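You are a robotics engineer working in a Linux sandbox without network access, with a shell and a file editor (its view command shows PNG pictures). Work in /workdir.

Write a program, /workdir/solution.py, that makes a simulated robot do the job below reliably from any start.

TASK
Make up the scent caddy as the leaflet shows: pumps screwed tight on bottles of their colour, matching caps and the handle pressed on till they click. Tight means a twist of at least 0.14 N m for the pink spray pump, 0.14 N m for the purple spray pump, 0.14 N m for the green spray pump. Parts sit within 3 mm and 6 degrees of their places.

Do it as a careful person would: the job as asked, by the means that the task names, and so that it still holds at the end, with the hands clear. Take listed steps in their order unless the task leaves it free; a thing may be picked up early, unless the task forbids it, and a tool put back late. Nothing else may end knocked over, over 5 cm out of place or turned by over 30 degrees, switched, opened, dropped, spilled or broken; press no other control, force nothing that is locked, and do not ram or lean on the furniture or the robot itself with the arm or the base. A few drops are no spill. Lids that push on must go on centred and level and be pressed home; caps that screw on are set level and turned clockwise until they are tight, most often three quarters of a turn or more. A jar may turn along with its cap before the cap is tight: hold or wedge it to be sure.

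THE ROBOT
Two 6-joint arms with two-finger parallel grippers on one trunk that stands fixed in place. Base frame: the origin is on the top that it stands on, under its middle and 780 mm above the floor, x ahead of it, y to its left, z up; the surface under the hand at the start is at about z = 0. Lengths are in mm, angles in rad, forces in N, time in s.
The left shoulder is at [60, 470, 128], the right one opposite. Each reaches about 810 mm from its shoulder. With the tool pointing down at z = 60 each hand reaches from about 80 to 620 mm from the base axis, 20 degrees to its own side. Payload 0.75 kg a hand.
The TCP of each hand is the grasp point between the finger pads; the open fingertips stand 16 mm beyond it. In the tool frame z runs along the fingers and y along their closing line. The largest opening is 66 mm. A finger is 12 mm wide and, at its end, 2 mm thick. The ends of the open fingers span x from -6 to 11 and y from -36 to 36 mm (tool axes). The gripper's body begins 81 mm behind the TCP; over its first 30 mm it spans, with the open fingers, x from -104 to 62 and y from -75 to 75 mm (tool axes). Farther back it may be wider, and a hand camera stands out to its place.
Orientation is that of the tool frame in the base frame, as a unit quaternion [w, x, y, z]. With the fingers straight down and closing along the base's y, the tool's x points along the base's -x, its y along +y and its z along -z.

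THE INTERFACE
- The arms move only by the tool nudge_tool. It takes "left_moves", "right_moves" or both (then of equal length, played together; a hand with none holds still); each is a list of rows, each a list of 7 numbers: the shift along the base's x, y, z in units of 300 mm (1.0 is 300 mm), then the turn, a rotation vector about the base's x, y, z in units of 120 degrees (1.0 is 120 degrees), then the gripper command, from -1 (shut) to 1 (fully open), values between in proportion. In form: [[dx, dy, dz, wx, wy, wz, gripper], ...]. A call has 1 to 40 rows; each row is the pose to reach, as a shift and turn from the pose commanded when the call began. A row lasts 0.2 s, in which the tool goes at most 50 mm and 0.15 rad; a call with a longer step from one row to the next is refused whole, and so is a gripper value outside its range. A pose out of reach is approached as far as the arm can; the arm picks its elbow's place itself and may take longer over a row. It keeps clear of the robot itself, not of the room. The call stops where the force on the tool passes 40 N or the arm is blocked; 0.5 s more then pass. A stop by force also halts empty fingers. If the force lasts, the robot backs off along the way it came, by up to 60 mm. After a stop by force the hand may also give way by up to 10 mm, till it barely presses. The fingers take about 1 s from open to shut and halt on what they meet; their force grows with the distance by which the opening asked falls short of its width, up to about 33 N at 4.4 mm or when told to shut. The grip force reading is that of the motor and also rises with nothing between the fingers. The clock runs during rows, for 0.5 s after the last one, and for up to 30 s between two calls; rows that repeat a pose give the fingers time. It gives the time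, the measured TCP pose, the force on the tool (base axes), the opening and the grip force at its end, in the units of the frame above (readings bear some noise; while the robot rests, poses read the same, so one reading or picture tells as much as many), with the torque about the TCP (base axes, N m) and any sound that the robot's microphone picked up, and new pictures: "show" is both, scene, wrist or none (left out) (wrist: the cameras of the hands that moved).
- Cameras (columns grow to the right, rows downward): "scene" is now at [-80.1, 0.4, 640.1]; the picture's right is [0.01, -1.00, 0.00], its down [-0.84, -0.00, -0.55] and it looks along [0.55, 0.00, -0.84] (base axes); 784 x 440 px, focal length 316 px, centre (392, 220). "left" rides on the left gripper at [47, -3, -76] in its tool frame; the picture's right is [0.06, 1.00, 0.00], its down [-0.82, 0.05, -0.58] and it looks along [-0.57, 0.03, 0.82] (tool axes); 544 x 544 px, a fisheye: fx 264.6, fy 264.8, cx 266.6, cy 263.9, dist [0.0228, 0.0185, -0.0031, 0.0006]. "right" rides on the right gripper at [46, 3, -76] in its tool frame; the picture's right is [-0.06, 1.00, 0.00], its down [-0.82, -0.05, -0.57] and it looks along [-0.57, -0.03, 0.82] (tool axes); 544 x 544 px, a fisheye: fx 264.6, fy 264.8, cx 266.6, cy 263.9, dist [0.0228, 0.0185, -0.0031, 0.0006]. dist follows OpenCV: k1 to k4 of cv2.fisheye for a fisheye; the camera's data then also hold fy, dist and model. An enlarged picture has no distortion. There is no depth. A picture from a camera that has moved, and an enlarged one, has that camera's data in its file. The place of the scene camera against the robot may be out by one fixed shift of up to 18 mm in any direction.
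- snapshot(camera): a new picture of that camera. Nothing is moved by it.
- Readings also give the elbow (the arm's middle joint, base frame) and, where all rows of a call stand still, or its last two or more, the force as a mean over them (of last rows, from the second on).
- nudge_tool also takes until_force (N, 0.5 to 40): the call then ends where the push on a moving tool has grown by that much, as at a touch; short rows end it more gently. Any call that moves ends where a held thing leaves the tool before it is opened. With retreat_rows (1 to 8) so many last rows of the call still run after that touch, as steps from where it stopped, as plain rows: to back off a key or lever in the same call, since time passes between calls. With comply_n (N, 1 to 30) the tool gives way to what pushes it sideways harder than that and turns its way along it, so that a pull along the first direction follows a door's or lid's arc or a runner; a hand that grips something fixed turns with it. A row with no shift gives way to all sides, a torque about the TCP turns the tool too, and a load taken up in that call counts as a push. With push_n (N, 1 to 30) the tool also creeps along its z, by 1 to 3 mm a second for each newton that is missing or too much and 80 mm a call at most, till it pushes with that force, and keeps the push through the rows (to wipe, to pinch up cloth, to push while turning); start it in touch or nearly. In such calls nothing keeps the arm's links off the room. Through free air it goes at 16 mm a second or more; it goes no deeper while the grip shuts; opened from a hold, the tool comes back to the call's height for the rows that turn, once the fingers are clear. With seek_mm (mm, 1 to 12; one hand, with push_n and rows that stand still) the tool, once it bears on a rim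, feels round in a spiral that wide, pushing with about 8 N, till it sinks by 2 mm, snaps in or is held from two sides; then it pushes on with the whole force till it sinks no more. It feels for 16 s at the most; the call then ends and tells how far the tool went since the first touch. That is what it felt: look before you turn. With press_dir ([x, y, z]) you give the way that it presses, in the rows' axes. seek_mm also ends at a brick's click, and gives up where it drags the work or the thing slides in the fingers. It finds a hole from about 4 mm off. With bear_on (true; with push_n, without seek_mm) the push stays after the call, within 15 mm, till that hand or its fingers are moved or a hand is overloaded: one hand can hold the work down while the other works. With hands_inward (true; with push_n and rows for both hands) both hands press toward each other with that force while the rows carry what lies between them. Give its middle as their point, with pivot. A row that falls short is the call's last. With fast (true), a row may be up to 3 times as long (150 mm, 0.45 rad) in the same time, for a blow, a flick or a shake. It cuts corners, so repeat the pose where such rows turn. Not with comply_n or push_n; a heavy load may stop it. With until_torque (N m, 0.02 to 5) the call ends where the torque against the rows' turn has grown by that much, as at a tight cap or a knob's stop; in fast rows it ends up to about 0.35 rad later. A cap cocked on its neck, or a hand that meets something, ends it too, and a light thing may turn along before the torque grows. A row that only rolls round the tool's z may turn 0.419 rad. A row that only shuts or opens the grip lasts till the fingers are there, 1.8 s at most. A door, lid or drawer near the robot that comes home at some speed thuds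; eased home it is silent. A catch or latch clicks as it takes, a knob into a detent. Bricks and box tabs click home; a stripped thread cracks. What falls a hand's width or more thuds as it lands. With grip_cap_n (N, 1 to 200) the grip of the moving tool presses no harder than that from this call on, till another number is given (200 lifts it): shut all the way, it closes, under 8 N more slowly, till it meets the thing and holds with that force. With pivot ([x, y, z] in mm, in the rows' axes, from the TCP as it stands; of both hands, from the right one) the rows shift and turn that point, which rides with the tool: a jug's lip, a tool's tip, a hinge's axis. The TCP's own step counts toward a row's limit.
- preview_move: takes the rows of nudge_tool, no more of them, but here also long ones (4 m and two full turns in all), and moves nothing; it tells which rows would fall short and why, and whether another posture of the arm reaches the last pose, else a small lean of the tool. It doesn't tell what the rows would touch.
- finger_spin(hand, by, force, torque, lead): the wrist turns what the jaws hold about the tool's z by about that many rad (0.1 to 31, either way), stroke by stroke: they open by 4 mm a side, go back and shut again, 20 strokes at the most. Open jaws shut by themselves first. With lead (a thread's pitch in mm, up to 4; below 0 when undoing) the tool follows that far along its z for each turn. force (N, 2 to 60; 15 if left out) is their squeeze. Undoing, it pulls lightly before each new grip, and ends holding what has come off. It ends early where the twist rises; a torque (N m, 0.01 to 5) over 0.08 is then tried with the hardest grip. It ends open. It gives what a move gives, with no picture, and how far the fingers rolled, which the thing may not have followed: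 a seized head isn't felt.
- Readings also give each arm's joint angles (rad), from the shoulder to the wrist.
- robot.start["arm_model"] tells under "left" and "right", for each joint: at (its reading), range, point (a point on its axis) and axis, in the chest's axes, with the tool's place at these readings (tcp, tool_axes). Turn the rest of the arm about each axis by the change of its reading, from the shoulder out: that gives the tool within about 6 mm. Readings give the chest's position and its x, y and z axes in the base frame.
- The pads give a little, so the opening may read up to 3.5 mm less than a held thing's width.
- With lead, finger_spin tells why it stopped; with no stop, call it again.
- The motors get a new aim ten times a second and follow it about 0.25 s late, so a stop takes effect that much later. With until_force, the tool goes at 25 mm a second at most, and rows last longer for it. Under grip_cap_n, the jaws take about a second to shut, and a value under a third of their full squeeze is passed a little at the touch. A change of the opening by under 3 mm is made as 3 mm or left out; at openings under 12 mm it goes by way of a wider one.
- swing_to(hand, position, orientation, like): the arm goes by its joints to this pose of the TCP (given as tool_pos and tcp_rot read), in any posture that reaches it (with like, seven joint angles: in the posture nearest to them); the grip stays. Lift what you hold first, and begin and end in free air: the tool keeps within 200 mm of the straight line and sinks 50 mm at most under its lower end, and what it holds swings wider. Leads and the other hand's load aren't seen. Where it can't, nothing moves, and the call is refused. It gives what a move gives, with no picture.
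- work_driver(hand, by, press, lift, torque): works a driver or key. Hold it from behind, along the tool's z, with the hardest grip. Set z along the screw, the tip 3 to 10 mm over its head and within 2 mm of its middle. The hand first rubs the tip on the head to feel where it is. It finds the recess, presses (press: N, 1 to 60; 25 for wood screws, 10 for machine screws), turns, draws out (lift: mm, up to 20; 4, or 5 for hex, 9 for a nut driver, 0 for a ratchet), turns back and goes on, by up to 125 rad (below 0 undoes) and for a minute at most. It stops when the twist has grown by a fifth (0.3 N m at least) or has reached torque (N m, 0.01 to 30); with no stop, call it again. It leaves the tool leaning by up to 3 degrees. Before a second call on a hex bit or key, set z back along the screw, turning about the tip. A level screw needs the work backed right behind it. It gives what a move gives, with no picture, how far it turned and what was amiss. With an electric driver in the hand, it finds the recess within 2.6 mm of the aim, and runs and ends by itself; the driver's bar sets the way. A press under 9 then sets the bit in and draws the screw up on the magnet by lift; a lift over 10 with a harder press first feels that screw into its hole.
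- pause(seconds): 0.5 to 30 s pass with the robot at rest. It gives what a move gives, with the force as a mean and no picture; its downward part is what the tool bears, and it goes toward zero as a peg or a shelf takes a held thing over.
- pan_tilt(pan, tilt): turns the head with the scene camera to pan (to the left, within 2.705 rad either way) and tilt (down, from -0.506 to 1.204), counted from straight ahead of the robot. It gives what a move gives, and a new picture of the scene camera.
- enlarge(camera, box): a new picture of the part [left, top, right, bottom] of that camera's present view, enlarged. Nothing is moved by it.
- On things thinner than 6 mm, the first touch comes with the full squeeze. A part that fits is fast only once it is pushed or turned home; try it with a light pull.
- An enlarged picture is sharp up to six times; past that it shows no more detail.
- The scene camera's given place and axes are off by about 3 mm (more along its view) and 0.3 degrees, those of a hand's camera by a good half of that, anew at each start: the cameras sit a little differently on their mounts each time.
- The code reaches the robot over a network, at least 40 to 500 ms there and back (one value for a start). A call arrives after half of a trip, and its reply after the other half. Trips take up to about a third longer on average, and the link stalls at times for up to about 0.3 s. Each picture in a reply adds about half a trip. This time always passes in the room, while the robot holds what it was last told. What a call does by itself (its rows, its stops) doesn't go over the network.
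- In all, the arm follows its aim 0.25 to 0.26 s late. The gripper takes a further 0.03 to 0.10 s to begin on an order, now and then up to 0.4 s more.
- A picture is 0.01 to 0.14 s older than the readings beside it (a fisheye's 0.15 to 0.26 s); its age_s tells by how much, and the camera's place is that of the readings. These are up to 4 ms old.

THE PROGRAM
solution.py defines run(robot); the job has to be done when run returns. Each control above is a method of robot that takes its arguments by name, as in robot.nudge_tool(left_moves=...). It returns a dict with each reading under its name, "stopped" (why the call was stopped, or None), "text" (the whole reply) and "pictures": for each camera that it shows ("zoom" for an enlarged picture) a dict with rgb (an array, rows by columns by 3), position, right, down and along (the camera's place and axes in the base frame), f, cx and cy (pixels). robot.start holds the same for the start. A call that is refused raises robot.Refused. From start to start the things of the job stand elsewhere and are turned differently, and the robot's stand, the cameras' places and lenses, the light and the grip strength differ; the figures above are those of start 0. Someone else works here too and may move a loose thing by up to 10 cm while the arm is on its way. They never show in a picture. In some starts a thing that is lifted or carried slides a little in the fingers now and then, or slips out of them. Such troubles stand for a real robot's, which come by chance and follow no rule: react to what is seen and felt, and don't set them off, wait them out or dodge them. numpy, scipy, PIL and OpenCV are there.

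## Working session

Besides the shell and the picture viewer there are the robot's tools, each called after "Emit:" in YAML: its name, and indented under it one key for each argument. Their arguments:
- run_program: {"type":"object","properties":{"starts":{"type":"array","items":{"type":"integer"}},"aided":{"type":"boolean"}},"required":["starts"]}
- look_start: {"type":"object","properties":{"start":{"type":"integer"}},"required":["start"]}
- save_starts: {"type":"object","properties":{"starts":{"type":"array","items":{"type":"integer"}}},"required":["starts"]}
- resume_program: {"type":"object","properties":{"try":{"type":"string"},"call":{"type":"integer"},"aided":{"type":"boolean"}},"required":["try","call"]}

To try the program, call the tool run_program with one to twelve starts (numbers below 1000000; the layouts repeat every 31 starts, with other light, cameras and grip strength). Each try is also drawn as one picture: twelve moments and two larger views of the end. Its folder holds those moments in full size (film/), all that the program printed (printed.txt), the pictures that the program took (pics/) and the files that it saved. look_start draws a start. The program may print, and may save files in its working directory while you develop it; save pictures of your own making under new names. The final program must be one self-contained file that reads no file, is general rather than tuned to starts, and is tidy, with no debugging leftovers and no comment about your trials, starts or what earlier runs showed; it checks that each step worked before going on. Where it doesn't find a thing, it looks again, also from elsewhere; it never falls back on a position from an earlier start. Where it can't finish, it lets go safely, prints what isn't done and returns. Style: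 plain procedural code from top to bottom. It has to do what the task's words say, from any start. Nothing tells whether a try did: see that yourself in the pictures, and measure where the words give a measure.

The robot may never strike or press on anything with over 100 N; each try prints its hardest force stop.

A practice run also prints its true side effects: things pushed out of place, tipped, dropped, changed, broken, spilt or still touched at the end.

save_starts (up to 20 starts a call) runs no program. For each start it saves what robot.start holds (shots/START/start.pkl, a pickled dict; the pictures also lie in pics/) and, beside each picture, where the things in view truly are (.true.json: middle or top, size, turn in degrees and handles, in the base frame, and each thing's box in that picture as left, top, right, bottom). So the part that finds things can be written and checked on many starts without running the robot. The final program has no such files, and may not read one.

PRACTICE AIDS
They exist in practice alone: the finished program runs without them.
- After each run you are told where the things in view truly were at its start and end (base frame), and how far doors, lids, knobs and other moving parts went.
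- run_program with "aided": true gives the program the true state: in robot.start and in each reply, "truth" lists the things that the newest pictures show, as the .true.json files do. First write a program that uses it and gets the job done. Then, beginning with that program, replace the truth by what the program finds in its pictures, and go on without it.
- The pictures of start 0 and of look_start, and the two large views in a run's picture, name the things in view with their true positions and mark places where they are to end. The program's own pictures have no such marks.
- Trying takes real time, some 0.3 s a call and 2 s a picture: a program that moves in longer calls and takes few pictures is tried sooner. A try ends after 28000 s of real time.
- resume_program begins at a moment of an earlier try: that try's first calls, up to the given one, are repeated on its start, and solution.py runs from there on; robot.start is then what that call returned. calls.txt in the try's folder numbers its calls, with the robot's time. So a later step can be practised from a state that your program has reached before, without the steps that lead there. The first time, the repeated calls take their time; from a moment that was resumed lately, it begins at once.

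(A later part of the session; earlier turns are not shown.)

```bash
cd /workdir && cat dev/parts/20_vision.py dev/parts/50_looking.py
```

```text
# ---------------------------------------------------------------- pictures

def camera_pose(picture):
    axes = np.array([picture["right"], picture["down"], picture["along"]], float).T
    return pose(picture["position"], Rotation.from_matrix(axes).as_matrix())


def project(picture, points):
    """Array coordinates of points that are given in the camera's axes."""
    centre = np.array([picture["cx"], picture["cy"]]) - 0.5
    focal = np.array([picture["f"], picture.get("fy", picture["f"])])
    if "dist" not in picture:
        return centre + focal * points[..., :2] / np.maximum(points[..., 2:], 1e-3)
    r = np.maximum(np.hypot(points[..., 0], points[..., 1]), 1e-9)
    a = np.arctan2(r, points[..., 2])
    bent = a * np.polyval([*picture["dist"][::-1], 1], np.minimum(a, 1.5) ** 2)
    return centre + focal * points[..., :2] * (bent / r)[..., None]


def sight_lines(picture, pixels):
    """Unit vectors in the camera's axes through the given array coordinates."""
    centre = np.array([picture["cx"], picture["cy"]]) - 0.5
    flat = (np.asarray(pixels, float) - centre) / [picture["f"], picture.get("fy", picture["f"])]
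    if "dist" not in picture:
        return unit(np.concatenate([flat, np.ones_like(flat[..., :1])], -1))
    bent = a = np.linalg.norm(flat, axis=-1, keepdims=True)
    for _ in range(6):
        a = bent / np.polyval([*picture["dist"][::-1], 1], a ** 2)
    return np.concatenate([unit(flat) * np.sin(a), np.cos(a)], -1)


def in_view(picture, pixels, margin=2):
    height, width = picture["rgb"].shape[:2]
    u, v = pixels[..., 0], pixels[..., 1]
    inside = (u > margin) & (v > margin) & (u < width - 1 - margin) & (v < height - 1 - margin)
    if "dist" in picture:
        inside &= np.hypot(u - picture["cx"], v - picture["cy"]) < 1.06 * picture["f"]
        inside &= v < picture["cy"] + 0.72 * picture["f"]
    return inside


def sample(image, pixels):
    grid = np.ascontiguousarray(pixels.reshape(len(pixels), -1, 2), np.float32)
    values = cv2.remap(image, grid, None, cv2.INTER_LINEAR, borderMode=cv2.BORDER_REPLICATE)
    return values.reshape(pixels.shape[:-1] + image.shape[2:])


def ramp(values, zero, one):
    return np.clip((values - zero) / (one - zero), 0, 1)


def split_hsv(rgb):
    return cv2.split(cv2.cvtColor(rgb, cv2.COLOR_RGB2HSV))


def prepare(picture):
    """Adds hue, saturation and brightness, with the light evened out on the board's wood.

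    For the hue, a channel that is burnt out counts as brighter than it reads.
    """
    rgb = cv2.GaussianBlur(np.asarray(picture["rgb"], np.float32), (0, 0), 0.7)
    hue, sat, val = split_hsv(rgb)
    wood = (abs(hue - 34) < 14) & (sat > 0.25) & (sat < 0.75) & (val > 70)
    even = rgb * (WOOD / np.median(rgb[wood], axis=0)).astype(np.float32) if wood.mean() > 0.01 else rgb
    hue = split_hsv(even * (1 + 0.2 * ramp(rgb, 245, 255)))[0]
    picture.update(even=even, hsv=(hue, *split_hsv(even)[1:]), maps={})
    return picture


def likeness(picture, kind):
    """How much each pixel looks like a piece of this kind."""
    if kind not in picture["maps"]:
        hue, sat, val = picture["hsv"]
        if kind in HUES:
            middle, width = HUES[kind]
            off = abs((hue - middle + 180) % 360 - 180)
            like = ramp(off, width + 7, width - 7) * ramp(sat * val / (val + 10), 0.12, 0.26) * ramp(val, 12, 28)
            vivid = like * sat * val
            like = np.minimum(like, ramp(vivid / (cv2.dilate(vivid, np.ones((7, 7))) + 1), 0.2, 0.6))
        elif kind == "wood":
            like = ramp(abs(hue - 33), 16, 8) * ramp(sat, 0.2, 0.35) * ramp(val, 70, 110)
        elif kind == "brown":
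            like = ramp(abs(hue - 18), 13, 8) * ramp(sat, 0.25, 0.4) * ramp(val, 25, 45)
        elif kind in ("white", "label", "tube"):
            like = ramp(sat, 0.42, 0.16) * ramp(val, 60, 100)
        elif kind == "grey":
            like = ramp(sat, 0.45, 0.25) * ramp(val, 190, 140)
        else:
            like = -2.5 * np.log(val + 20)
        picture["maps"][kind] = like.astype(np.float32)
    return picture["maps"][kind]


# ---------------------------------------------------------------- fitting shapes to pictures

def first_hits(eye, rays, placed):
    """For each ray from the eye the index of the first piece that it meets, or -1."""
    nearest, which = np.full(len(rays), np.inf), np.full(len(rays), -1)
    for i, (piece, T) in enumerate(placed):
        to_centre = apply(T, piece["centre"]) - eye
        along = rays @ to_centre
        near = np.flatnonzero(to_centre @ to_centre - np.maximum(along, 0) ** 2 < piece["radius"] ** 2)
        if not len(near) or to_centre @ to_centre < 20 ** 2:
            continue
        faces = piece["faces"]
        height = faces[:, :3] @ apply(inv(T), eye) + faces[:, 3]
        slope = rays[near] @ T[:3, :3] @ faces[:, :3].T
        t = -height / np.where(abs(slope) < 1e-9, 1e-9, slope)
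        enter = np.where(slope < 0, t, -np.inf).max(1)
        leave = np.where(slope >= 0, t, np.inf).min(1)
        hit = (enter < leave) & (enter > 0) & (enter < nearest[near])
        nearest[near[hit]], which[near[hit]] = enter[hit], i
    return which


def chain(names, poses):
    """The product of poses, given by name or outright."""
    T = np.eye(4)
    for name in names:
        T = T @ (poses[name] if isinstance(name, str) else name)
    return T


def outline(picture, camera, bodies, poses, spacing):
    """Visible outline points of the bodies, each with its place in the picture and its normal."""
    eye, placed, owner, found = camera[:3, 3], [], [], []
    for b, (pieces, names) in enumerate(bodies.values()):
        T = chain(names, poses)
        local = apply(inv(T), eye)
        for piece in pieces:
            placed.append((piece, T))
            owner.append(b)
            e = piece["edges"]
            e = e[(e[:, 6:9] @ local + e[:, 9] > 0) != (e[:, 10:13] @ local + e[:, 13] > 0)]
            if piece["kind"] == "hand" or not len(e):
                continue
            length = np.linalg.norm(unit(e[:, :3] - local) - unit(e[:, 3:6] - local), axis=1) * picture["f"]
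            ends = np.cumsum(length)
            step = max(spacing * (2.5 if piece["kind"] == "wood" else 1), ends[-1] / 400)
            marks = np.arange(step / 2, ends[-1], step)
            k = np.searchsorted(ends, marks)
            e, share = e[k], ((ends[k] - marks) / length[k])[:, None]
            points = e[:, :3] * share + e[:, 3:6] * (1 - share)
            out = unit(np.cross(e[:, 3:6] - e[:, :3], points - local))
            out *= np.sign(np.sum(out * (points - piece["centre"]), 1, keepdims=True))
            found.append(np.c_[points, apply(T, points), out @ T[:3, :3].T,
                               unit(e[:, 3:6] - e[:, :3]) @ T[:3, :3].T, np.full(len(e), len(placed) - 1)])
    found = np.vstack(found)
    found = found[in_view(picture, project(picture, apply(inv(camera), found[:, 3:6])))]
    rays, out, index = unit(found[:, 3:6] - eye), found[:, 6:9] / picture["f"], found[:, 12].astype(int)
    kinds = np.array([piece["kind"] for piece, _ in placed] + [""])
    hits = first_hits(eye, unit(np.vstack([rays - out, rays + out, rays + 4 * out, rays - 4 * out])), placed)
    inner, outer, beyond, within = hits.reshape(4, -1)
    kind = kinds[index]
    keep = (inner == index) & (kinds[outer] != kind) & (kinds[beyond] != kind)
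    keep &= (kinds[outer] != "hand") & (kinds[beyond] != "hand") & (kinds[within] != "hand")
    keep &= (kind != "wood") | (outer < 0)
    keep &= (kind != "pocket") | (kinds[outer] == "white")
    keep &= (kind != "white") | (kinds[outer] != "pocket")
    found, index = found[keep], index[keep]
    seen = apply(inv(camera), found[:, 3:6])
    pixels = project(picture, seen)
    tangent = unit(project(picture, seen + 0.05 * found[:, 9:12] @ camera[:3, :3]) - pixels)
    normal = tangent[:, ::-1] * [1, -1]
    outward = project(picture, seen + 0.05 * found[:, 6:9] @ camera[:3, :3]) - pixels
    normal *= np.sign(np.sum(normal * outward, 1, keepdims=True))
    return {"local": found[:, :3], "pixels": pixels, "normal": normal, "kind": kinds[index],
            "body": np.array(owner)[index]}


def find_edges(picture, marks, reach):
    """How far out along each normal the piece's colour ends, and how clear that is."""
    step = max(0.5, reach / 24)
    span = max(3, int(round(2 / step)))
    count = int(reach / step) + span + 1
    offsets = np.arange(-count, count + 1) * step
    lines = marks["pixels"][:, None] + marks["normal"][:, None] * offsets[:, None]
    like = np.zeros(lines.shape[:2], np.float32)
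    for kind in set(marks["kind"]):
        like[marks["kind"] == kind] = sample(likeness(picture, kind), lines[marks["kind"] == kind])
    kernel = np.r_[np.ones(span), 0, -np.ones(span)][None] / span
    drop = np.minimum(cv2.filter2D(like, -1, kernel, borderType=cv2.BORDER_REPLICATE), 1)
    colours = sample(picture["even"], lines)
    if reach <= 6:
        change = cv2.filter2D(np.log(colours + 20), -1, kernel, borderType=cv2.BORDER_REPLICATE)
        drop = np.maximum(drop, np.minimum(np.linalg.norm(change, axis=2), 0.35) * (drop > -0.2))
    drop *= in_view(picture, lines, 1) * (abs(offsets) <= reach)
    best = np.argmax(drop * (1 - 0.4 * abs(offsets) / reach), 1)
    rows = np.arange(len(best))
    offset, clear = offsets[best], ramp(drop[rows, best], 0.15, 0.5)
    if reach <= 6:
        slope = np.sum(np.gradient(colours, axis=1) ** 2, -1)
        for _ in range(3):
            weight = slope ** 1.5 * np.exp(-((offsets - offset[:, None]) / 1.6) ** 2) + 1e-12
            offset = weight @ offsets / weight.sum(1)
    return offset, clear


def fit(views, bodies, poses, slack, reaches):
    """Moves the poses named in slack till the bodies' outlines lie on the views' edges.

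    views: (picture, chain of its camera); bodies: (pieces, chain) by name; slack: for each pose that
    may move its six standard deviations, in mm and degrees. Gives the poses, their covariance and,
    for each body, the number of outline points and the share of them that lie on an edge.
    """
    prior, poses, names = poses, dict(poses), list(slack)
    scale = np.concatenate([np.r_[slack[n][:3], np.radians(slack[n][3:])] for n in names])

    def misfit(trial, matches):
        rest = []
        for (picture, camera), marks in zip(views, matches):
            back = inv(chain(camera, trial))
            T = np.array([back @ chain(links, trial) for _, links in bodies.values()])[marks["body"]]
            seen = np.einsum("nij,nj->ni", T[:, :3, :3], marks["local"]) + T[:, :3, 3]
            rest.append(np.sum((project(picture, seen) - marks["pixels"]) * marks["normal"], 1) - marks["offset"])
        return np.concatenate(rest)

    def moved(step):
        return {**poses, **{n: stepped(poses[n], step[6 * i:6 * i + 6]) for i, n in enumerate(names)}}

    for reach in reaches:
        matches = []
        for picture, camera in views:
            marks = outline(picture, chain(camera, poses), bodies, poses, 5 if reach > 8 else 3)
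            marks["offset"], marks["clear"] = np.zeros((2, len(marks["kind"])))
            if len(marks["kind"]):
                marks["offset"], marks["clear"] = find_edges(picture, marks, reach)
            matches.append(marks)
        clear = np.concatenate([marks["clear"] for marks in matches])
        rest = misfit(poses, matches)
        slopes = np.array([misfit(moved(s * 1e-3), matches) - rest for s in np.diag(scale)]).T * 1e3
        drift = np.concatenate([gap(poses[n], prior[n]) for n in names]) / scale
        step = np.zeros(len(scale))
        for width in np.geomspace(reach, max(0.7, reach / 6), 8):
            weight = clear / (1 + ((rest + slopes @ step) / width) ** 2) ** 2 / max(1.5, reach / 2) ** 2
            weighted = slopes.T * weight
            step = -np.linalg.solve(weighted @ slopes + np.eye(len(scale)), weighted @ rest + drift)
        poses = moved(step * scale)
    good = (abs(rest + slopes @ step) < 1.5) & (clear > 0.3)
    body = np.concatenate([marks["body"] for marks in matches])
    points = np.bincount(body, minlength=len(bodies))
    spread = np.linalg.inv(weighted @ slopes + np.eye(len(scale))) * np.outer(scale, scale)
    share = np.bincount(body, good, len(bodies)) / np.maximum(points, 1)
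    return {"poses": poses, "covariance": spread,
            "points": dict(zip(bodies, points)), "share": dict(zip(bodies, share))}


# ---------------------------------------------------------------- looking

def world(job):
    """All known bodies with their chains of poses, and these poses."""
    bodies = {name: (shape(name), [name]) for name in job["poses"]}
    poses = {**job["poses"], "head": job["head"], "slip": np.eye(4)}
    for side, arm in job["arms"].items():
        poses[side] = tool_pose(arm)
        bodies[side] = (hand_shape(round(arm["width"])), [side])
        if arm["holds"]:
            bodies[arm["holds"]] = (shape(arm["holds"]), [side, "slip", arm["in_hand"]])
    return bodies, poses


def close_up(job, point, width):
    """An enlarged picture of the scene camera, about this many mm wide at the point."""
    picture, seen = job["scene"], apply(inv(job["head"]), point)
    size = np.array(picture["rgb"].shape[1::-1])
    half = size / 2 * np.clip(width * picture["f"] / seen[2] / size[0], 1 / 6, 1)
    middle = np.clip(project(picture, seen), half, size - half)
    reply = call(job, "enlarge", camera="scene", box=np.r_[middle - half, middle + half].round().tolist())
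    return prepare(reply["pictures"]["zoom"])


def look(job, arm, loose=None, spot=None, reaches=(20, 12, 6, 3, 3)):
    """Measures the hand, what it holds and the loose things with the hand's camera.

    loose gives by name how far each may be off. With a spot, a close-up of it from the head is a
    second view. Tells whether all were seen.
    """
    side, loose = arm["name"], loose or {}
    arm["picture"] = prepare(call(job, "snapshot", camera=side)["pictures"][side])
    arm["read"] = camera_pose(arm["picture"]) @ inv(arm["mount"])
    bodies, poses = world(job)
    terms = error_terms(arm, arm["q"])
    doubt = np.sqrt(np.diag(terms @ arm["doubt"] @ terms.T))
    views = [(arm["picture"], [side, eye_seat(arm)])]
    slack = {side: np.r_[doubt[:3] + 1.5, np.degrees(doubt[3:]) + 0.4], **loose}
    watched = list(loose)
    if arm["holds"]:
        slack["slip"] = SLIP
        watched.append(arm["holds"])
    if spot is not None:
        views.append((close_up(job, spot, 280), ["head"]))
        slack["head"] = [1, 1, 1, 0.05, 0.05, 0.05]
    fits = [fit(views, bodies, poses, slack, reaches)]
    if fits[0]["points"]["board"] > 100 or not watched:
        watched.append("board")
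    if min(fits[0]["share"][name] for name in watched) < 0.6:
        wider = {name: 3 * np.array(amounts) for name, amounts in slack.items()}
        fits.append(fit(views, bodies, poses, wider, (60, 40, 28, 20, 12, 6, 3, 3)))
    result = max(fits, key=lambda result: sum(result["share"][name] for name in watched) + 0.1 * (result is fits[0]))
    if min(result["share"][name] for name in watched) < 0.4:
        return False
    learn(arm, result["poses"][side], result["covariance"][:6, :6])
    job["poses"].update({name: result["poses"][name] for name in loose})
    if arm["holds"]:
        arm["in_hand"] = result["poses"]["slip"] @ arm["in_hand"]
    return True
```

```bash
cd /workdir && cat dev/parts/30_arms.py dev/parts/40_motion.py dev/parts/90_run.py dev/hooks.py
```

```text
# ---------------------------------------------------------------- the arms

def new_arm(start, name):
    model = start["arm_model"][name]
    chest = pose(start["chest position"], np.array(start["chest axes"]).T)
    arm = {"name": name, "at": np.array(model["at"])[JOINTS], "range": np.array(model["range"])[JOINTS],
           "points": apply(chest, np.array(model["point"])[JOINTS]),
           "axes": unit(np.array(model["axis"])[JOINTS] @ chest[:3, :3].T),
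           "tcp": chest @ pose(model["tcp"], Rotation.from_matrix(np.array(model["tool_axes"]).T).as_matrix()),
           "errors": np.zeros(24), "doubt": np.eye(24), "rest": np.zeros(6), "grip": 1.0, "holds": None}
    take_readings(arm, start)
    arm["sent"] = forward(arm, arm["q"] + trailing(arm, arm["q"])[0])[0]
    arm["mount"] = inv(arm["read"]) @ camera_pose(start["pictures"][name])
    return arm


def take_readings(arm, reply):
    name = arm["name"]
    arm["read"] = pose(reply[name + "_tool_pos"], Rotation.from_quat(np.roll(reply[name + "_tcp_rot"], -1)).as_matrix())
    arm["q"] = np.array(reply[name + "_joint angles"])[JOINTS]
    arm["width"] = reply[name + "_width"]
    arm["force"] = np.array(reply[name + "_force"])
    arm["moment"] = np.array(reply[name + "_moment"])


def forward(arm, q):
    """The tool's pose at these joint angles, and its Jacobian."""
    T, axes, points = np.eye(4), [], []
    for change, axis, point in zip(q - arm["at"], arm["axes"], arm["points"]):
        axes.append(T[:3, :3] @ axis)
        points.append(apply(T, point))
        T = T @ pose(point, spin(axis * change)) @ pose(-point)
    T = T @ arm["tcp"]
    return T, np.c_[np.cross(axes, T[:3, 3] - np.array(points)), axes].T


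def stretch(arm, T):
    """How far from the shoulder the wrist is with the tool at T."""
    return np.linalg.norm(apply(T, -WRIST * Z) - arm["points"][1] - arm["errors"][12:15] * STAND[:3])


def inverse(arm, T):
    """Joint angles for the pose, with the elbow up and the wrist bent as at the start."""
    axes, (shoulder, elbow, wrist) = arm["axes"], arm["points"][[1, 2, 4]]
    aim, upper, fore = apply(T, -WRIST * Z) - shoulder, elbow - shoulder, wrist - elbow
    bend = (aim @ aim - upper @ upper - fore @ fore) / (2 * np.linalg.norm(upper) * np.linalg.norm(fore))
    d = np.zeros(6)
    d[0] = angle_about(axes[0], wrist - shoulder, aim)
    d[2] = np.arccos(np.clip(bend, -1, 1)) - angle_about(axes[2], upper, fore)
    d[1] = angle_about(axes[1], upper + spin(axes[2] * d[2]) @ fore, aim @ spin(axes[0] * d[0]))
    R = (spin(axes[0] * d[0]) @ spin(axes[1] * d[1]) @ spin(axes[2] * d[2])).T @ T[:3, :3] @ arm["tcp"][:3, :3].T
    d[3] = angle_about(axes[3], axes[5], R @ axes[5])
    d[4] = angle_about(axes[4], axes[5], R @ axes[5] @ spin(axes[3] * d[3]))
    d[5] = angle_about(axes[5], axes[4], R @ axes[4] @ spin(axes[3] * d[3]) @ spin(axes[4] * d[4]))
    return (arm["at"] + d + np.pi) % (2 * np.pi) - np.pi


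def reachable(arm, T):
    if stretch(arm, T) > STRETCH:
        return False
    q = inverse(arm, T)
    return np.all((q > arm["range"][:, 0] + 0.12) & (q < arm["range"][:, 1] - 0.12)) and q[4] > 0.3


def error_terms(arm, q):
    """How the 24 unknowns of an arm move its tool: joint zeros, sag, the stand, the camera's seat."""
    T, J = forward(arm, q)
    stand, seat = np.eye(6), np.kron(np.eye(2), T[:3, :3])
    stand[:3, 3:] = np.cross(np.eye(3), T[:3, 3] - arm["points"][1]).T
    return np.hstack([J * [0.01, 0.015, 0.015, 0.04, 0.04, 0.06], J * J[2] * 3e-5, stand * STAND, seat * SEAT])


def correction(arm, q):
    return error_terms(arm, q)[:, :18] @ arm["errors"][:18] + arm["rest"]


def tool_pose(arm):
    """Where the tool truly is, as far as the pictures have shown."""
    return stepped(arm["read"], correction(arm, arm["q"]))


def eye_seat(arm):
    """The hand camera's pose in the tool's axes."""
    return stepped(np.eye(4), arm["errors"][18:] * SEAT) @ arm["mount"]


def learn(arm, seen, covariance):
    """Takes a tool pose that was measured in a picture into the arm's error model."""
    camera = seen @ eye_seat(arm)
    A, P = error_terms(arm, arm["q"]), arm["doubt"]
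    noise = covariance + np.diag([0.4] * 3 + [0.002] * 3) ** 2
    gain = P @ A.T @ np.linalg.inv(A @ P @ A.T + noise)
    arm["errors"] = arm["errors"] + gain @ (gap(camera @ inv(arm["mount"]), arm["read"]) - A @ arm["errors"])
    arm["doubt"] = P - gain @ A @ P + 1e-4 * np.eye(24)
    arm["rest"] = np.zeros(6)
    arm["rest"] = gap(camera @ inv(eye_seat(arm)), arm["read"]) - correction(arm, arm["q"])


def call(job, control, **arguments):
    reply = getattr(job["robot"], control)(**arguments)
    if "left_tool_pos" in reply:
        for arm in job["arms"].values():
            take_readings(arm, reply)
    job["clicks"] += any(sound in str(reply.get("heard")) for sound in ("snap", "click"))
    return reply


def trailing(arm, q):
    """How far the command has to lie above each joint's angle for its weight, and the play round that."""
    reach = np.linalg.norm((apply(forward(arm, q)[0], -WRIST * Z) - arm["points"][1])[:2])
    return np.array([0, -37e-6 * reach, -0.013, 0, 0, 0]), np.array([5, 0.036 * reach, 8, 4, 5, 5]) * 1e-3


def relaxed(arm, margin):
    """The command nearest to the last one that lies within so many times the joints' play."""
    sag, play = trailing(arm, arm["q"])
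    lag = np.clip(inverse(arm, arm["sent"]) - arm["q"] - sag, -margin * play, margin * play)
    return forward(arm, arm["q"] + sag + lag)[0]


def nudge(job, arm, commands, **options):
    """Sends the tool through these poses, a row each."""
    rows = [np.r_[step[:3] / 300, np.degrees(step[3:]) / 120, arm["grip"]].tolist()
            for step in (gap(T, arm["sent"]) for T in commands)]
    reply = call(job, "nudge_tool", **{arm["name"] + "_moves": rows}, **options)
    arm["sent"] = relaxed(arm, 0) if reply["stopped"] else commands[-1]
    return reply


def glide(job, arm, command, count):
    """Moves the command itself evenly to this pose, and waits there."""
    step = gap(command, arm["sent"])
    return nudge(job, arm, [stepped(arm["sent"], step * min(row / count, 1)) for row in range(1, count + 4)])


def follow(job, arm, path, pace=28.0):
    """Plays a path of true tool poses that begins where the tool is.

    The rows ease in and out, and each joint's command leads by its sag and its friction.
    """
    steps = np.array([gap(b, a) for a, b in zip(path, path[1:])])
    lengths = np.maximum(np.linalg.norm(steps[:, :3], axis=1) / pace, np.linalg.norm(steps[:, 3:], axis=1) / 0.1)
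    ends = np.r_[0, np.cumsum(lengths + 1e-6)]
    count = int(ends[-1]) + 3
    speeds = np.minimum(np.minimum(np.arange(count) + 1, count - np.arange(count)), 3.0)
    joints = []
    for mark in np.r_[1e-9, np.cumsum(speeds) / speeds.sum() * ends[-1]]:
        i = min(np.searchsorted(ends, mark), len(steps)) - 1
        T = stepped(path[i], steps[i] * (mark - ends[i]) / (ends[i + 1] - ends[i]))
        joints.append(inverse(arm, stepped(T, -correction(arm, inverse(arm, T)))))
    lag, commands = inverse(arm, arm["sent"]) - joints[0], []
    sag, play = trailing(arm, joints[0])
    lead = np.clip(lag - sag, -play, play)
    excess = lag - sag - lead
    for last, q in zip(joints, joints[1:] + joints[-1:]):
        sag, play = trailing(arm, q)
        lead = np.clip(lead + np.clip(3 * (q - last), -0.015, 0.015), -play, play)
        commands.append(forward(arm, q + sag + lead + excess)[0])
    return all(not nudge(job, arm, commands[first:first + 28])["stopped"]
               for first in range(0, len(commands), 28))


def move_to(job, arm, target, pace=10.0):
    return follow(job, arm, [tool_pose(arm), target], pace)


# ---------------------------------------------------------------- moving without touching

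def placed(pieces, T):
    """Pieces at a pose: their points, face normals, face offsets and bounds."""
    result = []
    for piece in pieces:
        points, normals = apply(T, piece["points"]), piece["faces"][:, :3] @ T[:3, :3].T
        result.append((points, normals, piece["faces"][:, 3] - normals @ T[:3, 3], points.min(0), points.max(0)))
    return result


def obstacles(job, *left_out):
    poses = {**job["poses"], "room": job["poses"]["board"]} if job["poses"] else {}
    return [piece for name, T in poses.items() if name not in left_out for piece in placed(shape(name), T)]


def clearance(moving, fixed, least=25.0):
    """The smallest gap between two lists of placed pieces, counted up to least."""
    low, high = np.reshape([piece[3:] for piece in fixed], (-1, 2, 3)).transpose(1, 0, 2)
    for points, normals, offsets, a, b in moving:
        apart = np.maximum(low - b, a - high).max(1)
        for i in np.flatnonzero(apart < least):
            within = (points @ fixed[i][1].T + fixed[i][2]).max(1).min()
            around = (fixed[i][0] @ normals.T + offsets).max(1).min()
            least = min(least, max(apart[i], min(within, around)))
    return least


def load(arm, T):
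    """The hand and what it holds, with the tool at T."""
    held = placed(shape(arm["holds"]), T @ arm["in_hand"]) if arm["holds"] else []
    return placed(hand_shape(round(arm["width"])), T) + held


def topped(arm, T, height):
    """T raised to the height, or as far as the arm reaches."""
    for rise in np.arange(height - T[2, 3], 0, -10):
        if reachable(arm, raised(T, rise)):
            return raised(T, rise)
    return T


def sweep(arm, A, B, count):
    """Poses from A to B along which all joints turn evenly."""
    return [forward(arm, q)[0] for q in np.linspace(inverse(arm, A), inverse(arm, B), count)]


def rise_by(job, arm, rise):
    here = tool_pose(arm)
    return move_to(job, arm, topped(arm, here, here[2, 3] + rise))


def open_above(arm, T, fixed):
    """T, or the nearest pose beside it from which the hand can go straight up."""
    needed = min(clearance(load(arm, T), fixed) - 2, 4)
    for distance, yaw in [(0, 0), *itertools.product(range(30, 151, 30), range(0, 360, 45))]:
        way = [pose(turn(Z, yaw) @ X * part) @ T for part in range(0, distance + 1, 15)]
        up = [raised(way[-1], rise) for rise in range(15, 165, 15)]
        if reachable(arm, way[-1]) and all(clearance(load(arm, P), fixed, 5) >= needed for P in up + way):
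            return way[-1]
    return T


def travel(job, arm, target):
    """Goes up, across at the lowest height that is clear, and down to the target."""
    here, fixed, routes = tool_pose(arm), obstacles(job), []
    first, last = open_above(arm, here, fixed), open_above(arm, target, fixed)
    for height in range(int(min(here[2, 3], target[2, 3])), 400, 20):
        across = sweep(arm, topped(arm, first, height), topped(arm, last, height), 25)
        routes.append((min(clearance(load(arm, T), fixed) for T in across), -height, across))
        if routes[-1][0] >= 25:
            break
    arm["sent"] = relaxed(arm, 1.5)
    return follow(job, arm, [here, first, *max(routes, key=lambda route: route[:2])[2], last, target])


def hand_axes(yaw, tilt):
    """Fingers down, closing along y at yaw 0; with a tilt above 0 the camera is on the lower side."""
    return turn(Z, yaw) @ turn(Y, -tilt) @ np.diag([-1.0, 1.0, -1.0])


def park(job, arm):
    """Takes the hand to its own side, out of the other arm's way and out of the head's view."""
    target = pose(arm["points"][1] * [1, 0.85, 0] + [170, 0, 320], hand_axes(0, 0))
    if np.linalg.norm(gap(target, tool_pose(arm))[:3]) > 40:
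        travel(job, arm, target)


def set_jaws(job, arm, width, **options):
    """Opens or shuts the fingers to this width in mm."""
    arm["grip"] = float(np.clip(width / OPENING * 2 - 1, -1, 1))
    for _ in range(4):
        before = arm["width"]
        nudge(job, arm, [arm["sent"]] * 4, **options)
        if abs(arm["width"] - width) < 2 or abs(arm["width"] - before) < 0.5:
            break


# ---------------------------------------------------------------- the job

def let_go(job):
    """Puts down whatever is held and takes the hands clear."""
    for arm in job["arms"].values():
        ease_off(job, arm)
        if arm["holds"]:
            set_aside(job, arm)
        if arm["holds"]:
            release(job, arm, tool_pose(arm) @ arm["in_hand"])
        park(job, arm)


def still_there(job, names):
    """Those of the fitted parts that the head's camera shows where they were left."""
    view = close_up(job, apply(job["poses"]["board"], 100 * Z), 420)
    slack = {"head": [2, 2, 1, 0.05, 0.05, 0.1], **{name: [1, 1, 1, 1, 1, 2] for name in names}}
    result = fit([(view, ["head"])], *world(job), slack, (8, 6, 3, 3))
    return [name for name in names if result["share"][name] > 0.45 or result["points"][name] < 20]


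def run(robot):
    job = {"robot": robot, "arms": {side: new_arm(robot.start, side) for side in ("left", "right")},
           "poses": {}, "fitted": [], "clicks": 0}
    done = []
    try:
        survey(job)
        for arm in job["arms"].values():
            look(job, arm, reaches=(40, 30, 20, 12, 6, 3, 3))
        for name in PARTS:
            clicks = job["clicks"]
            bring(job, name)
            if kind_of(name) == "pump":
                screw_tight(job, name)
            elif kind_of(name) != "bottle":
                press_home(job, name, clicks)
            done.append(name)
    except (RuntimeError, robot.Refused) as trouble:
        print("Stopped:", trouble)
    let_go(job)
    done = still_there(job, [name for name in done if name in job["poses"]]) if done else []
    undone = [name for name in PARTS if name not in done]
    print("Not done: " + ", ".join(undone) if undone else "The caddy is made up.")


# ================================================================ development hooks
import os, pickle, time, json
np.set_printoptions(suppress=True, linewidth=220, precision=1)
DEV = {"n": 0, "log": open("log.txt", "w"), "truth": {}, "lags": open("lags.pkl", "wb"), "calls": open("calls.pkl", "wb"), "job": None, "save": True, "t": 0.0}
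_print = print
def log(*a):
    _print(f"[{DEV['n']:3d}]", *a, file=DEV["log"], flush=True)
def sg(g): return np.r_[g[:3], np.degrees(g[3:])]
_call = call
def call(job, control, **arguments):
    DEV["job"] = job
    reply = _call(job, control, **arguments)
    DEV["n"] += 1
    DEV["t"] = reply.get("time", DEV["t"])
    for t in reply.get("truth", []) or []:
        DEV["truth"][t["name"]] = t
    pickle.dump((control, arguments, {k: v for k, v in reply.items() if k not in ("pictures", "truth")}), DEV["calls"]); DEV["calls"].flush()
    extra = {k: v for k, v in reply.items() if k not in ("text", "pictures", "truth", "time", "chest position", "chest axes", "head pan, tilt") and not k.startswith(("left", "right")) and v is not None and not k.startswith("stop")}
    if control not in ("snapshot", "enlarge", "pause") or reply.get("heard"):
        side = "left" if "left_moves" in arguments or arguments.get("hand") == "left" else "right"
        arm = job["arms"][side]
        opts = {k: v for k, v in arguments.items() if not k.endswith("_moves")}
        rows = arguments.get(side + "_moves")
        cmd = np.array(rows[-1][:6]) * [300, 300, 300, 120, 120, 120] if rows else ""
        log(f"t={DEV['t']:.0f}", control, side, cmd, opts or "", "->", tool_pose(arm)[:3, 3], "F", arm["force"], "w", arm["width"], extra or "")
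        if "out of reach" in reply["text"] or reply.get("stopped"):
            log("      text:", " | ".join(l for l in reply["text"].split("\n") if not l.startswith(("left", "right", "chest", "head pan", "time:", "truth"))) [:600])
    return reply
_nudge = nudge
def nudge(job, arm, commands, **options):
    reply = _nudge(job, arm, commands, **options)
    pickle.dump(("lag", arm["name"], inverse(arm, arm["sent"]), arm["q"], [inverse(arm, T) for T in commands[-6:]], arm["holds"]), DEV["lags"]); DEV["lags"].flush()
    return reply
_fit = fit
def draw(pic, cam, bodies, poses, k=1, reach=4):
    im = cv2.resize(np.ascontiguousarray(np.asarray(pic['rgb'])[..., ::-1]), None, fx=k, fy=k, interpolation=cv2.INTER_CUBIC)
    m = outline(pic, chain(cam, poses), bodies, poses, 4)
    if not len(m['kind']): return im
    off, cl = find_edges(pic, m, reach)
    for p, o, c in zip(m['pixels'], off, cl):
        col = (0, 0, 255) if c < .3 else (255, 255, 0) if abs(o) < 1 else (0, 255, 255)
        q = (p + .5) * k - .5
        cv2.circle(im, (int(q[0] * 16), int(q[1] * 16)), 12, col, -1, cv2.LINE_AA, 4)
    return im
def fit(views, bodies, poses, slack, reaches):
    result = _fit(views, bodies, poses, slack, reaches)
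    DEV["last"] = (views, bodies, poses, slack, reaches, result)
    DEV.setdefault("fits", []).append(DEV["last"]); del DEV["fits"][:-2]
    return result
def report(tag=""):
    views, bodies, poses, slack, reaches, result = DEV["last"]
    log("  fit", tag, " ".join(f"{n}:{sg(gap(result['poses'][n], poses[n]))}" for n in slack),
        " ".join(f"{n}={result['share'][n]:.2f}/{result['points'][n]}" for n in bodies if n in slack and n not in ("left", "right") or n == "board" or "slip" in [l for l in bodies[n][1] if isinstance(l, str)]))
    if DEV["save"]:
        ims = [draw(p, c, bodies, result["poses"]) for p, c in views]
        h = max(i.shape[0] for i in ims)
        cv2.imwrite(f"fit_{DEV['n']:03d}.jpg", np.hstack([np.pad(i, ((0, h - i.shape[0]), (0, 0), (0, 0))) for i in ims]), [1, 88])
        pickle.dump(([({k: v for k, v in p.items() if k not in ("even", "hsv", "maps", "rgb")} | {"png": cv2.imencode(".png", np.asarray(p["rgb"]))[1]}, c) for p, c in views],
                     {n: (round(DEV["job"]["arms"][n]["width"]) if n in ("left", "right") else n, b[1]) for n, b in bodies.items()}, poses, slack, reaches), open(f"fit_{DEV['n']:03d}.pkl", "wb"))
_look = look
NAMES = {"bottle": "scent bottle", "pump": "spray pump", "cap": "dust cap"}
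def tr(name):
    c, n = (name.split() + [0])[:2]
    t = DEV["truth"].get(f"{c} {NAMES[n]}" if n else "grey carrying handle")
    if t: log("   TRUTH", name, t["centre"], "yaw", t["yaw"], "tilt", t["tilt"])
def look(job, arm, loose=None, *a, **k):
    DEV["fits"] = []
    r = _look(job, arm, loose, *a, **k)
    names = list(loose or {}) + ([arm["holds"]] if arm["holds"] else [])
    for i, DEV["last"] in enumerate(DEV["fits"]):
        DEV["save"] = i == 0 and (len(DEV["fits"]) > 1 or DEV.get("all")); report(str(i))
    if not r: log("   UNSEEN", names)
    for n in names: tr(n)
    return r
def wrap(fname):
    f = globals()[fname]
    def g(job, *a, **k):
        tag = [x if isinstance(x, str) else x["name"] for x in a if isinstance(x, str) or isinstance(x, dict) and "name" in x]
        log(f"> {fname}", *tag); t = time.process_time()
        if fname in ("survey", "screw_tight", "press_home", "put"):
            state = {**{k: v for k, v in job.items() if k not in ("robot", "scene", "arms")},
                     "arms": {s: {k: v for k, v in arm.items() if k != "picture"} for s, arm in job["arms"].items()}}
            with open("states.pkl", "ab") as file: pickle.dump((DEV["n"], fname, tag, state), file)
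        r = f(job, *a, **k)
        log(f"< {fname}", *tag, r if isinstance(r, (bool, np.bool_, float)) else "", f"t={DEV['t']:.0f} cpu={time.process_time() - t:.0f}")
        return r
    globals()[fname] = g
for _n in "take put set_aside put_back turn_till_tight screw_tight press_home survey search look_around find_board".split(): wrap(_n)
_miss, _in_place, _twist, _plan, _confirm, _still = miss, in_place, twist, plan_carry, confirm, still_there
def miss(job, arm, base, offset, rise=0):
    r = _miss(job, arm, base, offset, rise); log(f"   miss rise {rise} beside {r[0]:.1f} above {r[1]:.1f} Fz {arm['force'][2]:.1f}"); return r
def in_place(job, name):
    r = _in_place(job, name); base, offset = seat(name); T = inv(job["poses"][base] @ offset) @ job["poses"][name]
    log("   place", name, T[:3, 3], f"lean {lean(T):.1f} heading {heading(T):.1f}", r); return r
def twist(job, arm):
    r = _twist(job, arm); log(f"   twist {r:.3f} q6 {rolled(arm):.2f} z {tool_pose(arm)[2, 3]:.1f}"); return r
def plan_carry(job, name):
    p = _plan(job, name); T = job["poses"][name] @ p["hold"]
    log("PLAN", name, p["arm"]["name"], "at", job["poses"][name][:3, 3], f"lean {lean(job['poses'][name]):.0f} tool tilt {180 - lean(T):.0f}", "stop", p["stop"] is not None and p["stop"][:3, 3]); return p
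def confirm(job, name, options, view=None):
    r = _confirm(job, name, options, view)
    if options: log("   confirm", name, len(options), r, (job["poses"][name][:3, 3], round(lean(job["poses"][name])), round(heading(job["poses"][name]))) if r else ""); tr(name)
    return r
def still_there(job, names):
    r = _still(job, names); res = DEV["last"][-1]; DEV["save"] = True; report("final")
    log("FINAL", {n: (round(float(res["share"][n]), 2), int(res["points"][n])) for n in names}); return r
_colour = has_its_colour
def has_its_colour(job, arm, name):
    r = _colour(job, arm, name)
    log("   colour", name, r, {o.split()[0]: round(float(contrast(arm["picture"], tool_pose(arm) @ eye_seat(arm), o, job["poses"][name], np.zeros((1, 3))).mean()), 2) for o in PARTS if kind_of(o) == kind_of(name)}); return r
_run = globals().get("run")
def run(robot):
    globals()["print"] = lambda *a: log("PRINT", *a)
    try: _run(robot)
    except Exception:
        import traceback; log("CRASH", traceback.format_exc())
    _print("\n" * 3000)
```

```bash
cd /workdir && ls; ls runs 2>/dev/null | tail -15; cat dev/sm; cat dev/t10.py; cat dev/t12.py | head -60
```

```text
c7.png
c8.png
c9.png
dev
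m1.png
m2.png
pics
runs
shots
solution.py
start0
tab.py
032_start2304
032_start2708
032_start2910
038_start10
038_start2304
038_start5005
038_start5008
038_start5013
038_start5027
038_start5041
038_start5053
038_start5090
038_start5093
038_start5094
038_start5096
#!/usr/bin/env python3
# usage: sm RUN... : short summary of dev runs
import sys,re,glob
import numpy as np
for pat in sys.argv[1:]:
  for d in sorted(glob.glob(f'/workdir/runs/{pat}*')):
    L=open(d+'/log.txt').read().split('\n'); print('==',d.split('/')[-1])
    for i,l in enumerate(L):
        l=re.sub(r' +',' ',l)
        if re.search(r'PRINT|CRASH|Error|UNSEEN|text:|< (take|put|turn_till_tight|find_board) .*False|> (put_back|set_aside|look_around)',l) and 'torque grew' not in l: print(l[:200])
        elif '> search' in l and any('> take' in x for x in L[:i]): print(l)
    M=[l for l in L if 'miss rise' in l]
    tw=[];last=None
    for l in L:
        if ' twist ' in l and 'q6' in l:
            v=float(l.split('twist')[1].split()[0]); q=float(l.split('q6')[1].split()[0])
            if q<-2.55: fr=v
            else: last=round(v-fr,2)
        if '< turn_till_tight' in l: tw.append(last)
    F=[l for l in L if 'FINAL' in l]
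    print('takes',sum('> take' in l for l in L),'puts',sum('> put ' in l for l in L),'retries',sum(1 for a,b in zip(M,M[1:]) if a.split('rise')[1].split()[0]==b.split('rise')[1].split()[0]!='0'),
      'twist',tw,
      'snapF',[round(float(re.search(r'F \[([^\]]*)\]',l).group(1).split()[2])) for l in L if "'heard'" in l and 'snap' in l and ' F [' in l],
      'other',[re.search("'heard': '([^']*)",l).group(1) for l in L if "'heard'" in l and 'snap' not in l],
      'final',min(map(float,re.findall(r'\(([\d.]+),',F[0]))) if F else None, 'calls',L[-2][:5])
# offline: planner coverage for upright parts that were moved by up to 10 cm
src9=open('/workdir/dev/t9.py').read().split("if __name__")[0]; exec(src9)
rng=np.random.default_rng(2)
for name in sys.argv[2:]:
    job=state_for(name); home=job['poses'][name]; res=[]
    fixed=[p for p in obstacles(job,name,'room') if p[4][2]>TOP+2]
    while len(res)<int(sys.argv[1]):
        d=turn(Z,rng.uniform(0,360))@X*rng.uniform(40,100)
        T=pose(d)@home
        if clearance(placed(shape(name),T),fixed)<5: continue
        if np.any(abs(apply(inv(job['poses']['board']),T[:3,3])[:2]-[10,0])>BOARD/2): T=raised(T,-TOP)
        job['poses'][name]=T; t=time.time(); nt=len(ways(job,name,T))
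        try: p=plan_carry(job,name); r='direct' if p['stop'] is None else 'stop'
        except RuntimeError: r='FAIL' if nt else 'NOGRASP'
        res.append(r)
        if r.isupper(): print('  ',name,r,nt,apply(inv(job['poses']['board']),T[:3,3]).round(),'clear',round(clearance(placed(shape(name),T),fixed,60)),f'{time.time()-t:.0f}s',flush=True)
    print(name,{r:res.count(r) for r in set(res)},flush=True)
# colour margins of all parts over all shots
from common import *
R=[]
for s in sorted(map(int,os.listdir('/workdir/shots'))):
    for c in('scene','left','right'):
        p=prepare(loadpic(f'/workdir/shots/{s}/pics/000_{c}.png'))
        for t in json.load(open(f'/workdir/shots/{s}/pics/000_{c}.true.json'))['things']:
            if 'dust cap' not in t['name'] or 'box' not in t: continue
            l,u,r,b=t['box']; w,h=r-l,b-u
            if not in_view(p,np.array([[l,u],[r,b]],float)).all(): continue
            sl=np.s_[int(round(u+.22*h)):int(round(b-.22*h)),int(round(l+.22*w)):int(round(r-.22*w))]
            if p['hsv'][2][sl].min()<45: continue
            v={k:likeness(p,k)[sl].mean() for k in HUES}; own=v.pop(t['name'].split()[0])
            R.append((own-max(v.values()),own,s,c,t['name'][:6]))
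R.sort(); print(len(R),np.percentile([r[0] for r in R],[1,5,25,50]))
for r in R[:12]: print('%.2f %.2f'%r[:2],*r[2:],end=' | ')
```

```bash
cd /workdir && grep -h "colour " runs/038_*/log.txt | awk '{print $0}' | sed 's/\[ *[0-9]*\] *colour//' | sort | awk '{k=$1" "$2; c[k]++; if (c[k]<=2 || /False/) print}' | cut -c1-110; echo; grep -h "colour .* cap" runs/038_*/log.txt | sed 's/\[ *[0-9]*\] *colour//' | sort | cut -c1-90; cat dev/t9.py
```

```text
 green bottle True {'green': 0.8, 'purple': 0.0, 'pink': -0.04}
 green bottle True {'green': 0.86, 'purple': 0.0, 'pink': -0.09}
 green cap True {'pink': 0.0, 'purple': 0.0, 'green': 0.79}
 green cap True {'pink': 0.0, 'purple': 0.0, 'green': 0.85}
 green pump True {'pink': 0.21, 'purple': 0.21, 'green': 0.63}
 green pump True {'pink': 0.21, 'purple': 0.21, 'green': 0.67}
 handle True {'handle': 0.93}
 handle True {'handle': 0.93}
 pink bottle True {'green': 0.0, 'purple': 0.0, 'pink': 0.67}
 pink bottle True {'green': 0.0, 'purple': 0.0, 'pink': 0.76}
 pink cap True {'pink': 0.72, 'purple': 0.0, 'green': 0.0}
 pink cap True {'pink': 0.75, 'purple': 0.0, 'green': 0.0}
 pink pump True {'pink': 0.54, 'purple': 0.18, 'green': 0.18}
 pink pump True {'pink': 0.54, 'purple': 0.18, 'green': 0.18}
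 purple bottle True {'green': 0.0, 'purple': 0.62, 'pink': 0.28}
 purple bottle True {'green': 0.0, 'purple': 0.63, 'pink': 0.28}
 purple cap True {'pink': -0.28, 'purple': 0.83, 'green': 0.0}
 purple cap True {'pink': 0.0, 'purple': 0.89, 'green': 0.0}
 purple pump False {'pink': 0.44, 'purple': 0.41, 'green': 0.23}
 purple pump False {'pink': 0.44, 'purple': 0.43, 'green': 0.24}
 purple pump False {'pink': 0.45, 'purple': 0.41, 'green': 0.24}
 purple pump False {'pink': 0.46, 'purple': 0.39, 'green': 0.23}
 purple pump False {'pink': 0.46, 'purple': 0.41, 'green': 0.23}
 purple pump False {'pink': 0.47, 'purple': 0.41, 'green': 0.24}
 purple pump False {'pink': 0.47, 'purple': 0.42, 'green': 0.25}
 purple pump False {'pink': 0.48, 'purple': 0.38, 'green': 0.23}
 purple pump False {'pink': 0.5, 'purple': 0.38, 'green': 0.24}
 purple pump False {'pink': 0.5, 'purple': 0.39, 'green': 0.24}
 purple pump False {'pink': 0.5, 'purple': 0.41, 'green': 0.24}
 purple pump False {'pink': 0.51, 'purple': 0.4, 'green': 0.25}
 purple pump False {'pink': 0.51, 'purple': 0.41, 'green': 0.25}

 green cap True {'pink': 0.0, 'purple': 0.0, 'green': 0.79}
 green cap True {'pink': 0.0, 'purple': 0.0, 'green': 0.85}
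 green cap True {'pink': 0.0, 'purple': 0.0, 'green': 0.85}
 green cap True {'pink': 0.0, 'purple': 0.0, 'green': 0.85}
 green cap True {'pink': 0.0, 'purple': 0.0, 'green': 0.85}
 green cap True {'pink': 0.0, 'purple': 0.0, 'green': 0.86}
 green cap True {'pink': 0.0, 'purple': 0.0, 'green': 0.86}
 green cap True {'pink': 0.0, 'purple': 0.0, 'green': 0.88}
 green cap True {'pink': 0.0, 'purple': 0.0, 'green': 0.96}
 green cap True {'pink': 0.0, 'purple': 0.0, 'green': 0.9}
 pink cap True {'pink': 0.72, 'purple': 0.0, 'green': 0.0}
 pink cap True {'pink': 0.75, 'purple': 0.0, 'green': 0.0}
 pink cap True {'pink': 0.79, 'purple': 0.0, 'green': 0.0}
 pink cap True {'pink': 0.83, 'purple': 0.0, 'green': 0.0}
 pink cap True {'pink': 0.85, 'purple': 0.0, 'green': 0.0}
 pink cap True {'pink': 0.85, 'purple': 0.0, 'green': 0.0}
 pink cap True {'pink': 0.87, 'purple': 0.0, 'green': 0.0}
 pink cap True {'pink': 0.87, 'purple': 0.0, 'green': 0.0}
 pink cap True {'pink': 0.91, 'purple': 0.0, 'green': 0.0}
 pink cap True {'pink': 0.92, 'purple': 0.0, 'green': 0.0}
 pink cap True {'pink': 0.94, 'purple': 0.0, 'green': 0.0}
 pink cap True {'pink': 0.95, 'purple': -0.0, 'green': 0.0}
 pink cap True {'pink': 0.95, 'purple': 0.0, 'green': 0.0}
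 pink cap True {'pink': 0.96, 'purple': 0.0, 'green': 0.0}
 pink cap True {'pink': 0.98, 'purple': 0.0, 'green': 0.0}
 pink cap True {'pink': 1.0, 'purple': 0.0, 'green': 0.0}
 purple cap True {'pink': -0.28, 'purple': 0.83, 'green': 0.0}
 purple cap True {'pink': 0.0, 'purple': 0.89, 'green': 0.0}
 purple cap True {'pink': 0.0, 'purple': 0.91, 'green': 0.0}
 purple cap True {'pink': 0.0, 'purple': 0.93, 'green': 0.0}
 purple cap True {'pink': 0.0, 'purple': 0.94, 'green': 0.0}
 purple cap True {'pink': 0.0, 'purple': 0.95, 'green': 0.0}
 purple cap True {'pink': 0.09, 'purple': 0.81, 'green': 0.0}
 purple cap True {'pink': 0.18, 'purple': 0.77, 'green': 0.0}
 purple cap True {'pink': 0.18, 'purple': 0.77, 'green': 0.0}
 purple cap True {'pink': 0.18, 'purple': 0.78, 'green': 0.0}
# offline: planner coverage for fallen parts
exec(open('/workdir/dev/common.py').read())
def states(run):
    out=[]
    with open(f'/workdir/runs/{run}/states.pkl','rb') as f:
        while True:
            try: out.append(pickle.load(f))
            except EOFError: return out
S=states('026_start77')
def state_for(name):
    k=PARTS.index(name)
    return [s[3] for s in S if s[1]=='survey' and len(s[3]['fitted'])==k and s[3]['poses']][-1]
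def random_pose(job,name,rng):
    board=job['poses']['board']; fixed=[p for p in obstacles(job,name) if p[4][2]>TOP+2]
    a=job['poses'][name][:3,3] if name in job['poses'] else board[:3,3]; base,off=seat(name); b=(job['poses'][base]@off)[:3,3]
    for _ in range(1000):
        st=stances(name)[1:]; st=st[rng.integers(len(st))]
        mid=shape(name)[0]['centre'] if name!='handle' else np.array([0,0,75.])
        c=a+(b-a)*rng.random()+rng.normal(0,50,3); c[2]=0
        if np.any(abs(apply(inv(board),c)[:2]-[10,0])>BOARD/2-15): continue
        T=pose(c,turn(Z,rng.uniform(0,360)))@pose(-apply(st,mid)*[1,1,0])@st
        if clearance(placed(shape(name),T),fixed)>0.5: return T
if __name__=='__main__':
    rng=np.random.default_rng(1)
    for name in sys.argv[2:]:
        job=state_for(name); home=job['poses'][name]; res=[]
        for i in range(int(sys.argv[1])):
            job['poses'][name]=home
            T=job['poses'][name]=random_pose(job,name,rng); t=time.time()
            nt=len(ways(job,name,T))
            try:
                for k in range(5):
                    p=plan_carry(job,name); r=f'stops{k}' if p['stop'] is None else 'LOOP'
                    if p['stop'] is None: break
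                    job['poses'][name]=p['stop']
            except RuntimeError: r='FAIL' if nt else 'NOGRASP'
            fixed=[p for p in obstacles(job,name) if p[4][2]>TOP+2]
            res.append(r)
            if r.isupper(): print('  ',name,r,nt,apply(T,shape(name)[0]['centre']).round(),'axis',T[:3,2].round(2),'x',T[:3,0].round(1),'clear',round(clearance(placed(shape(name),T),fixed)),f'{time.time()-t:.0f}s',flush=True)
        print(name,{r:res.count(r) for r in set(res)},flush=True)
```

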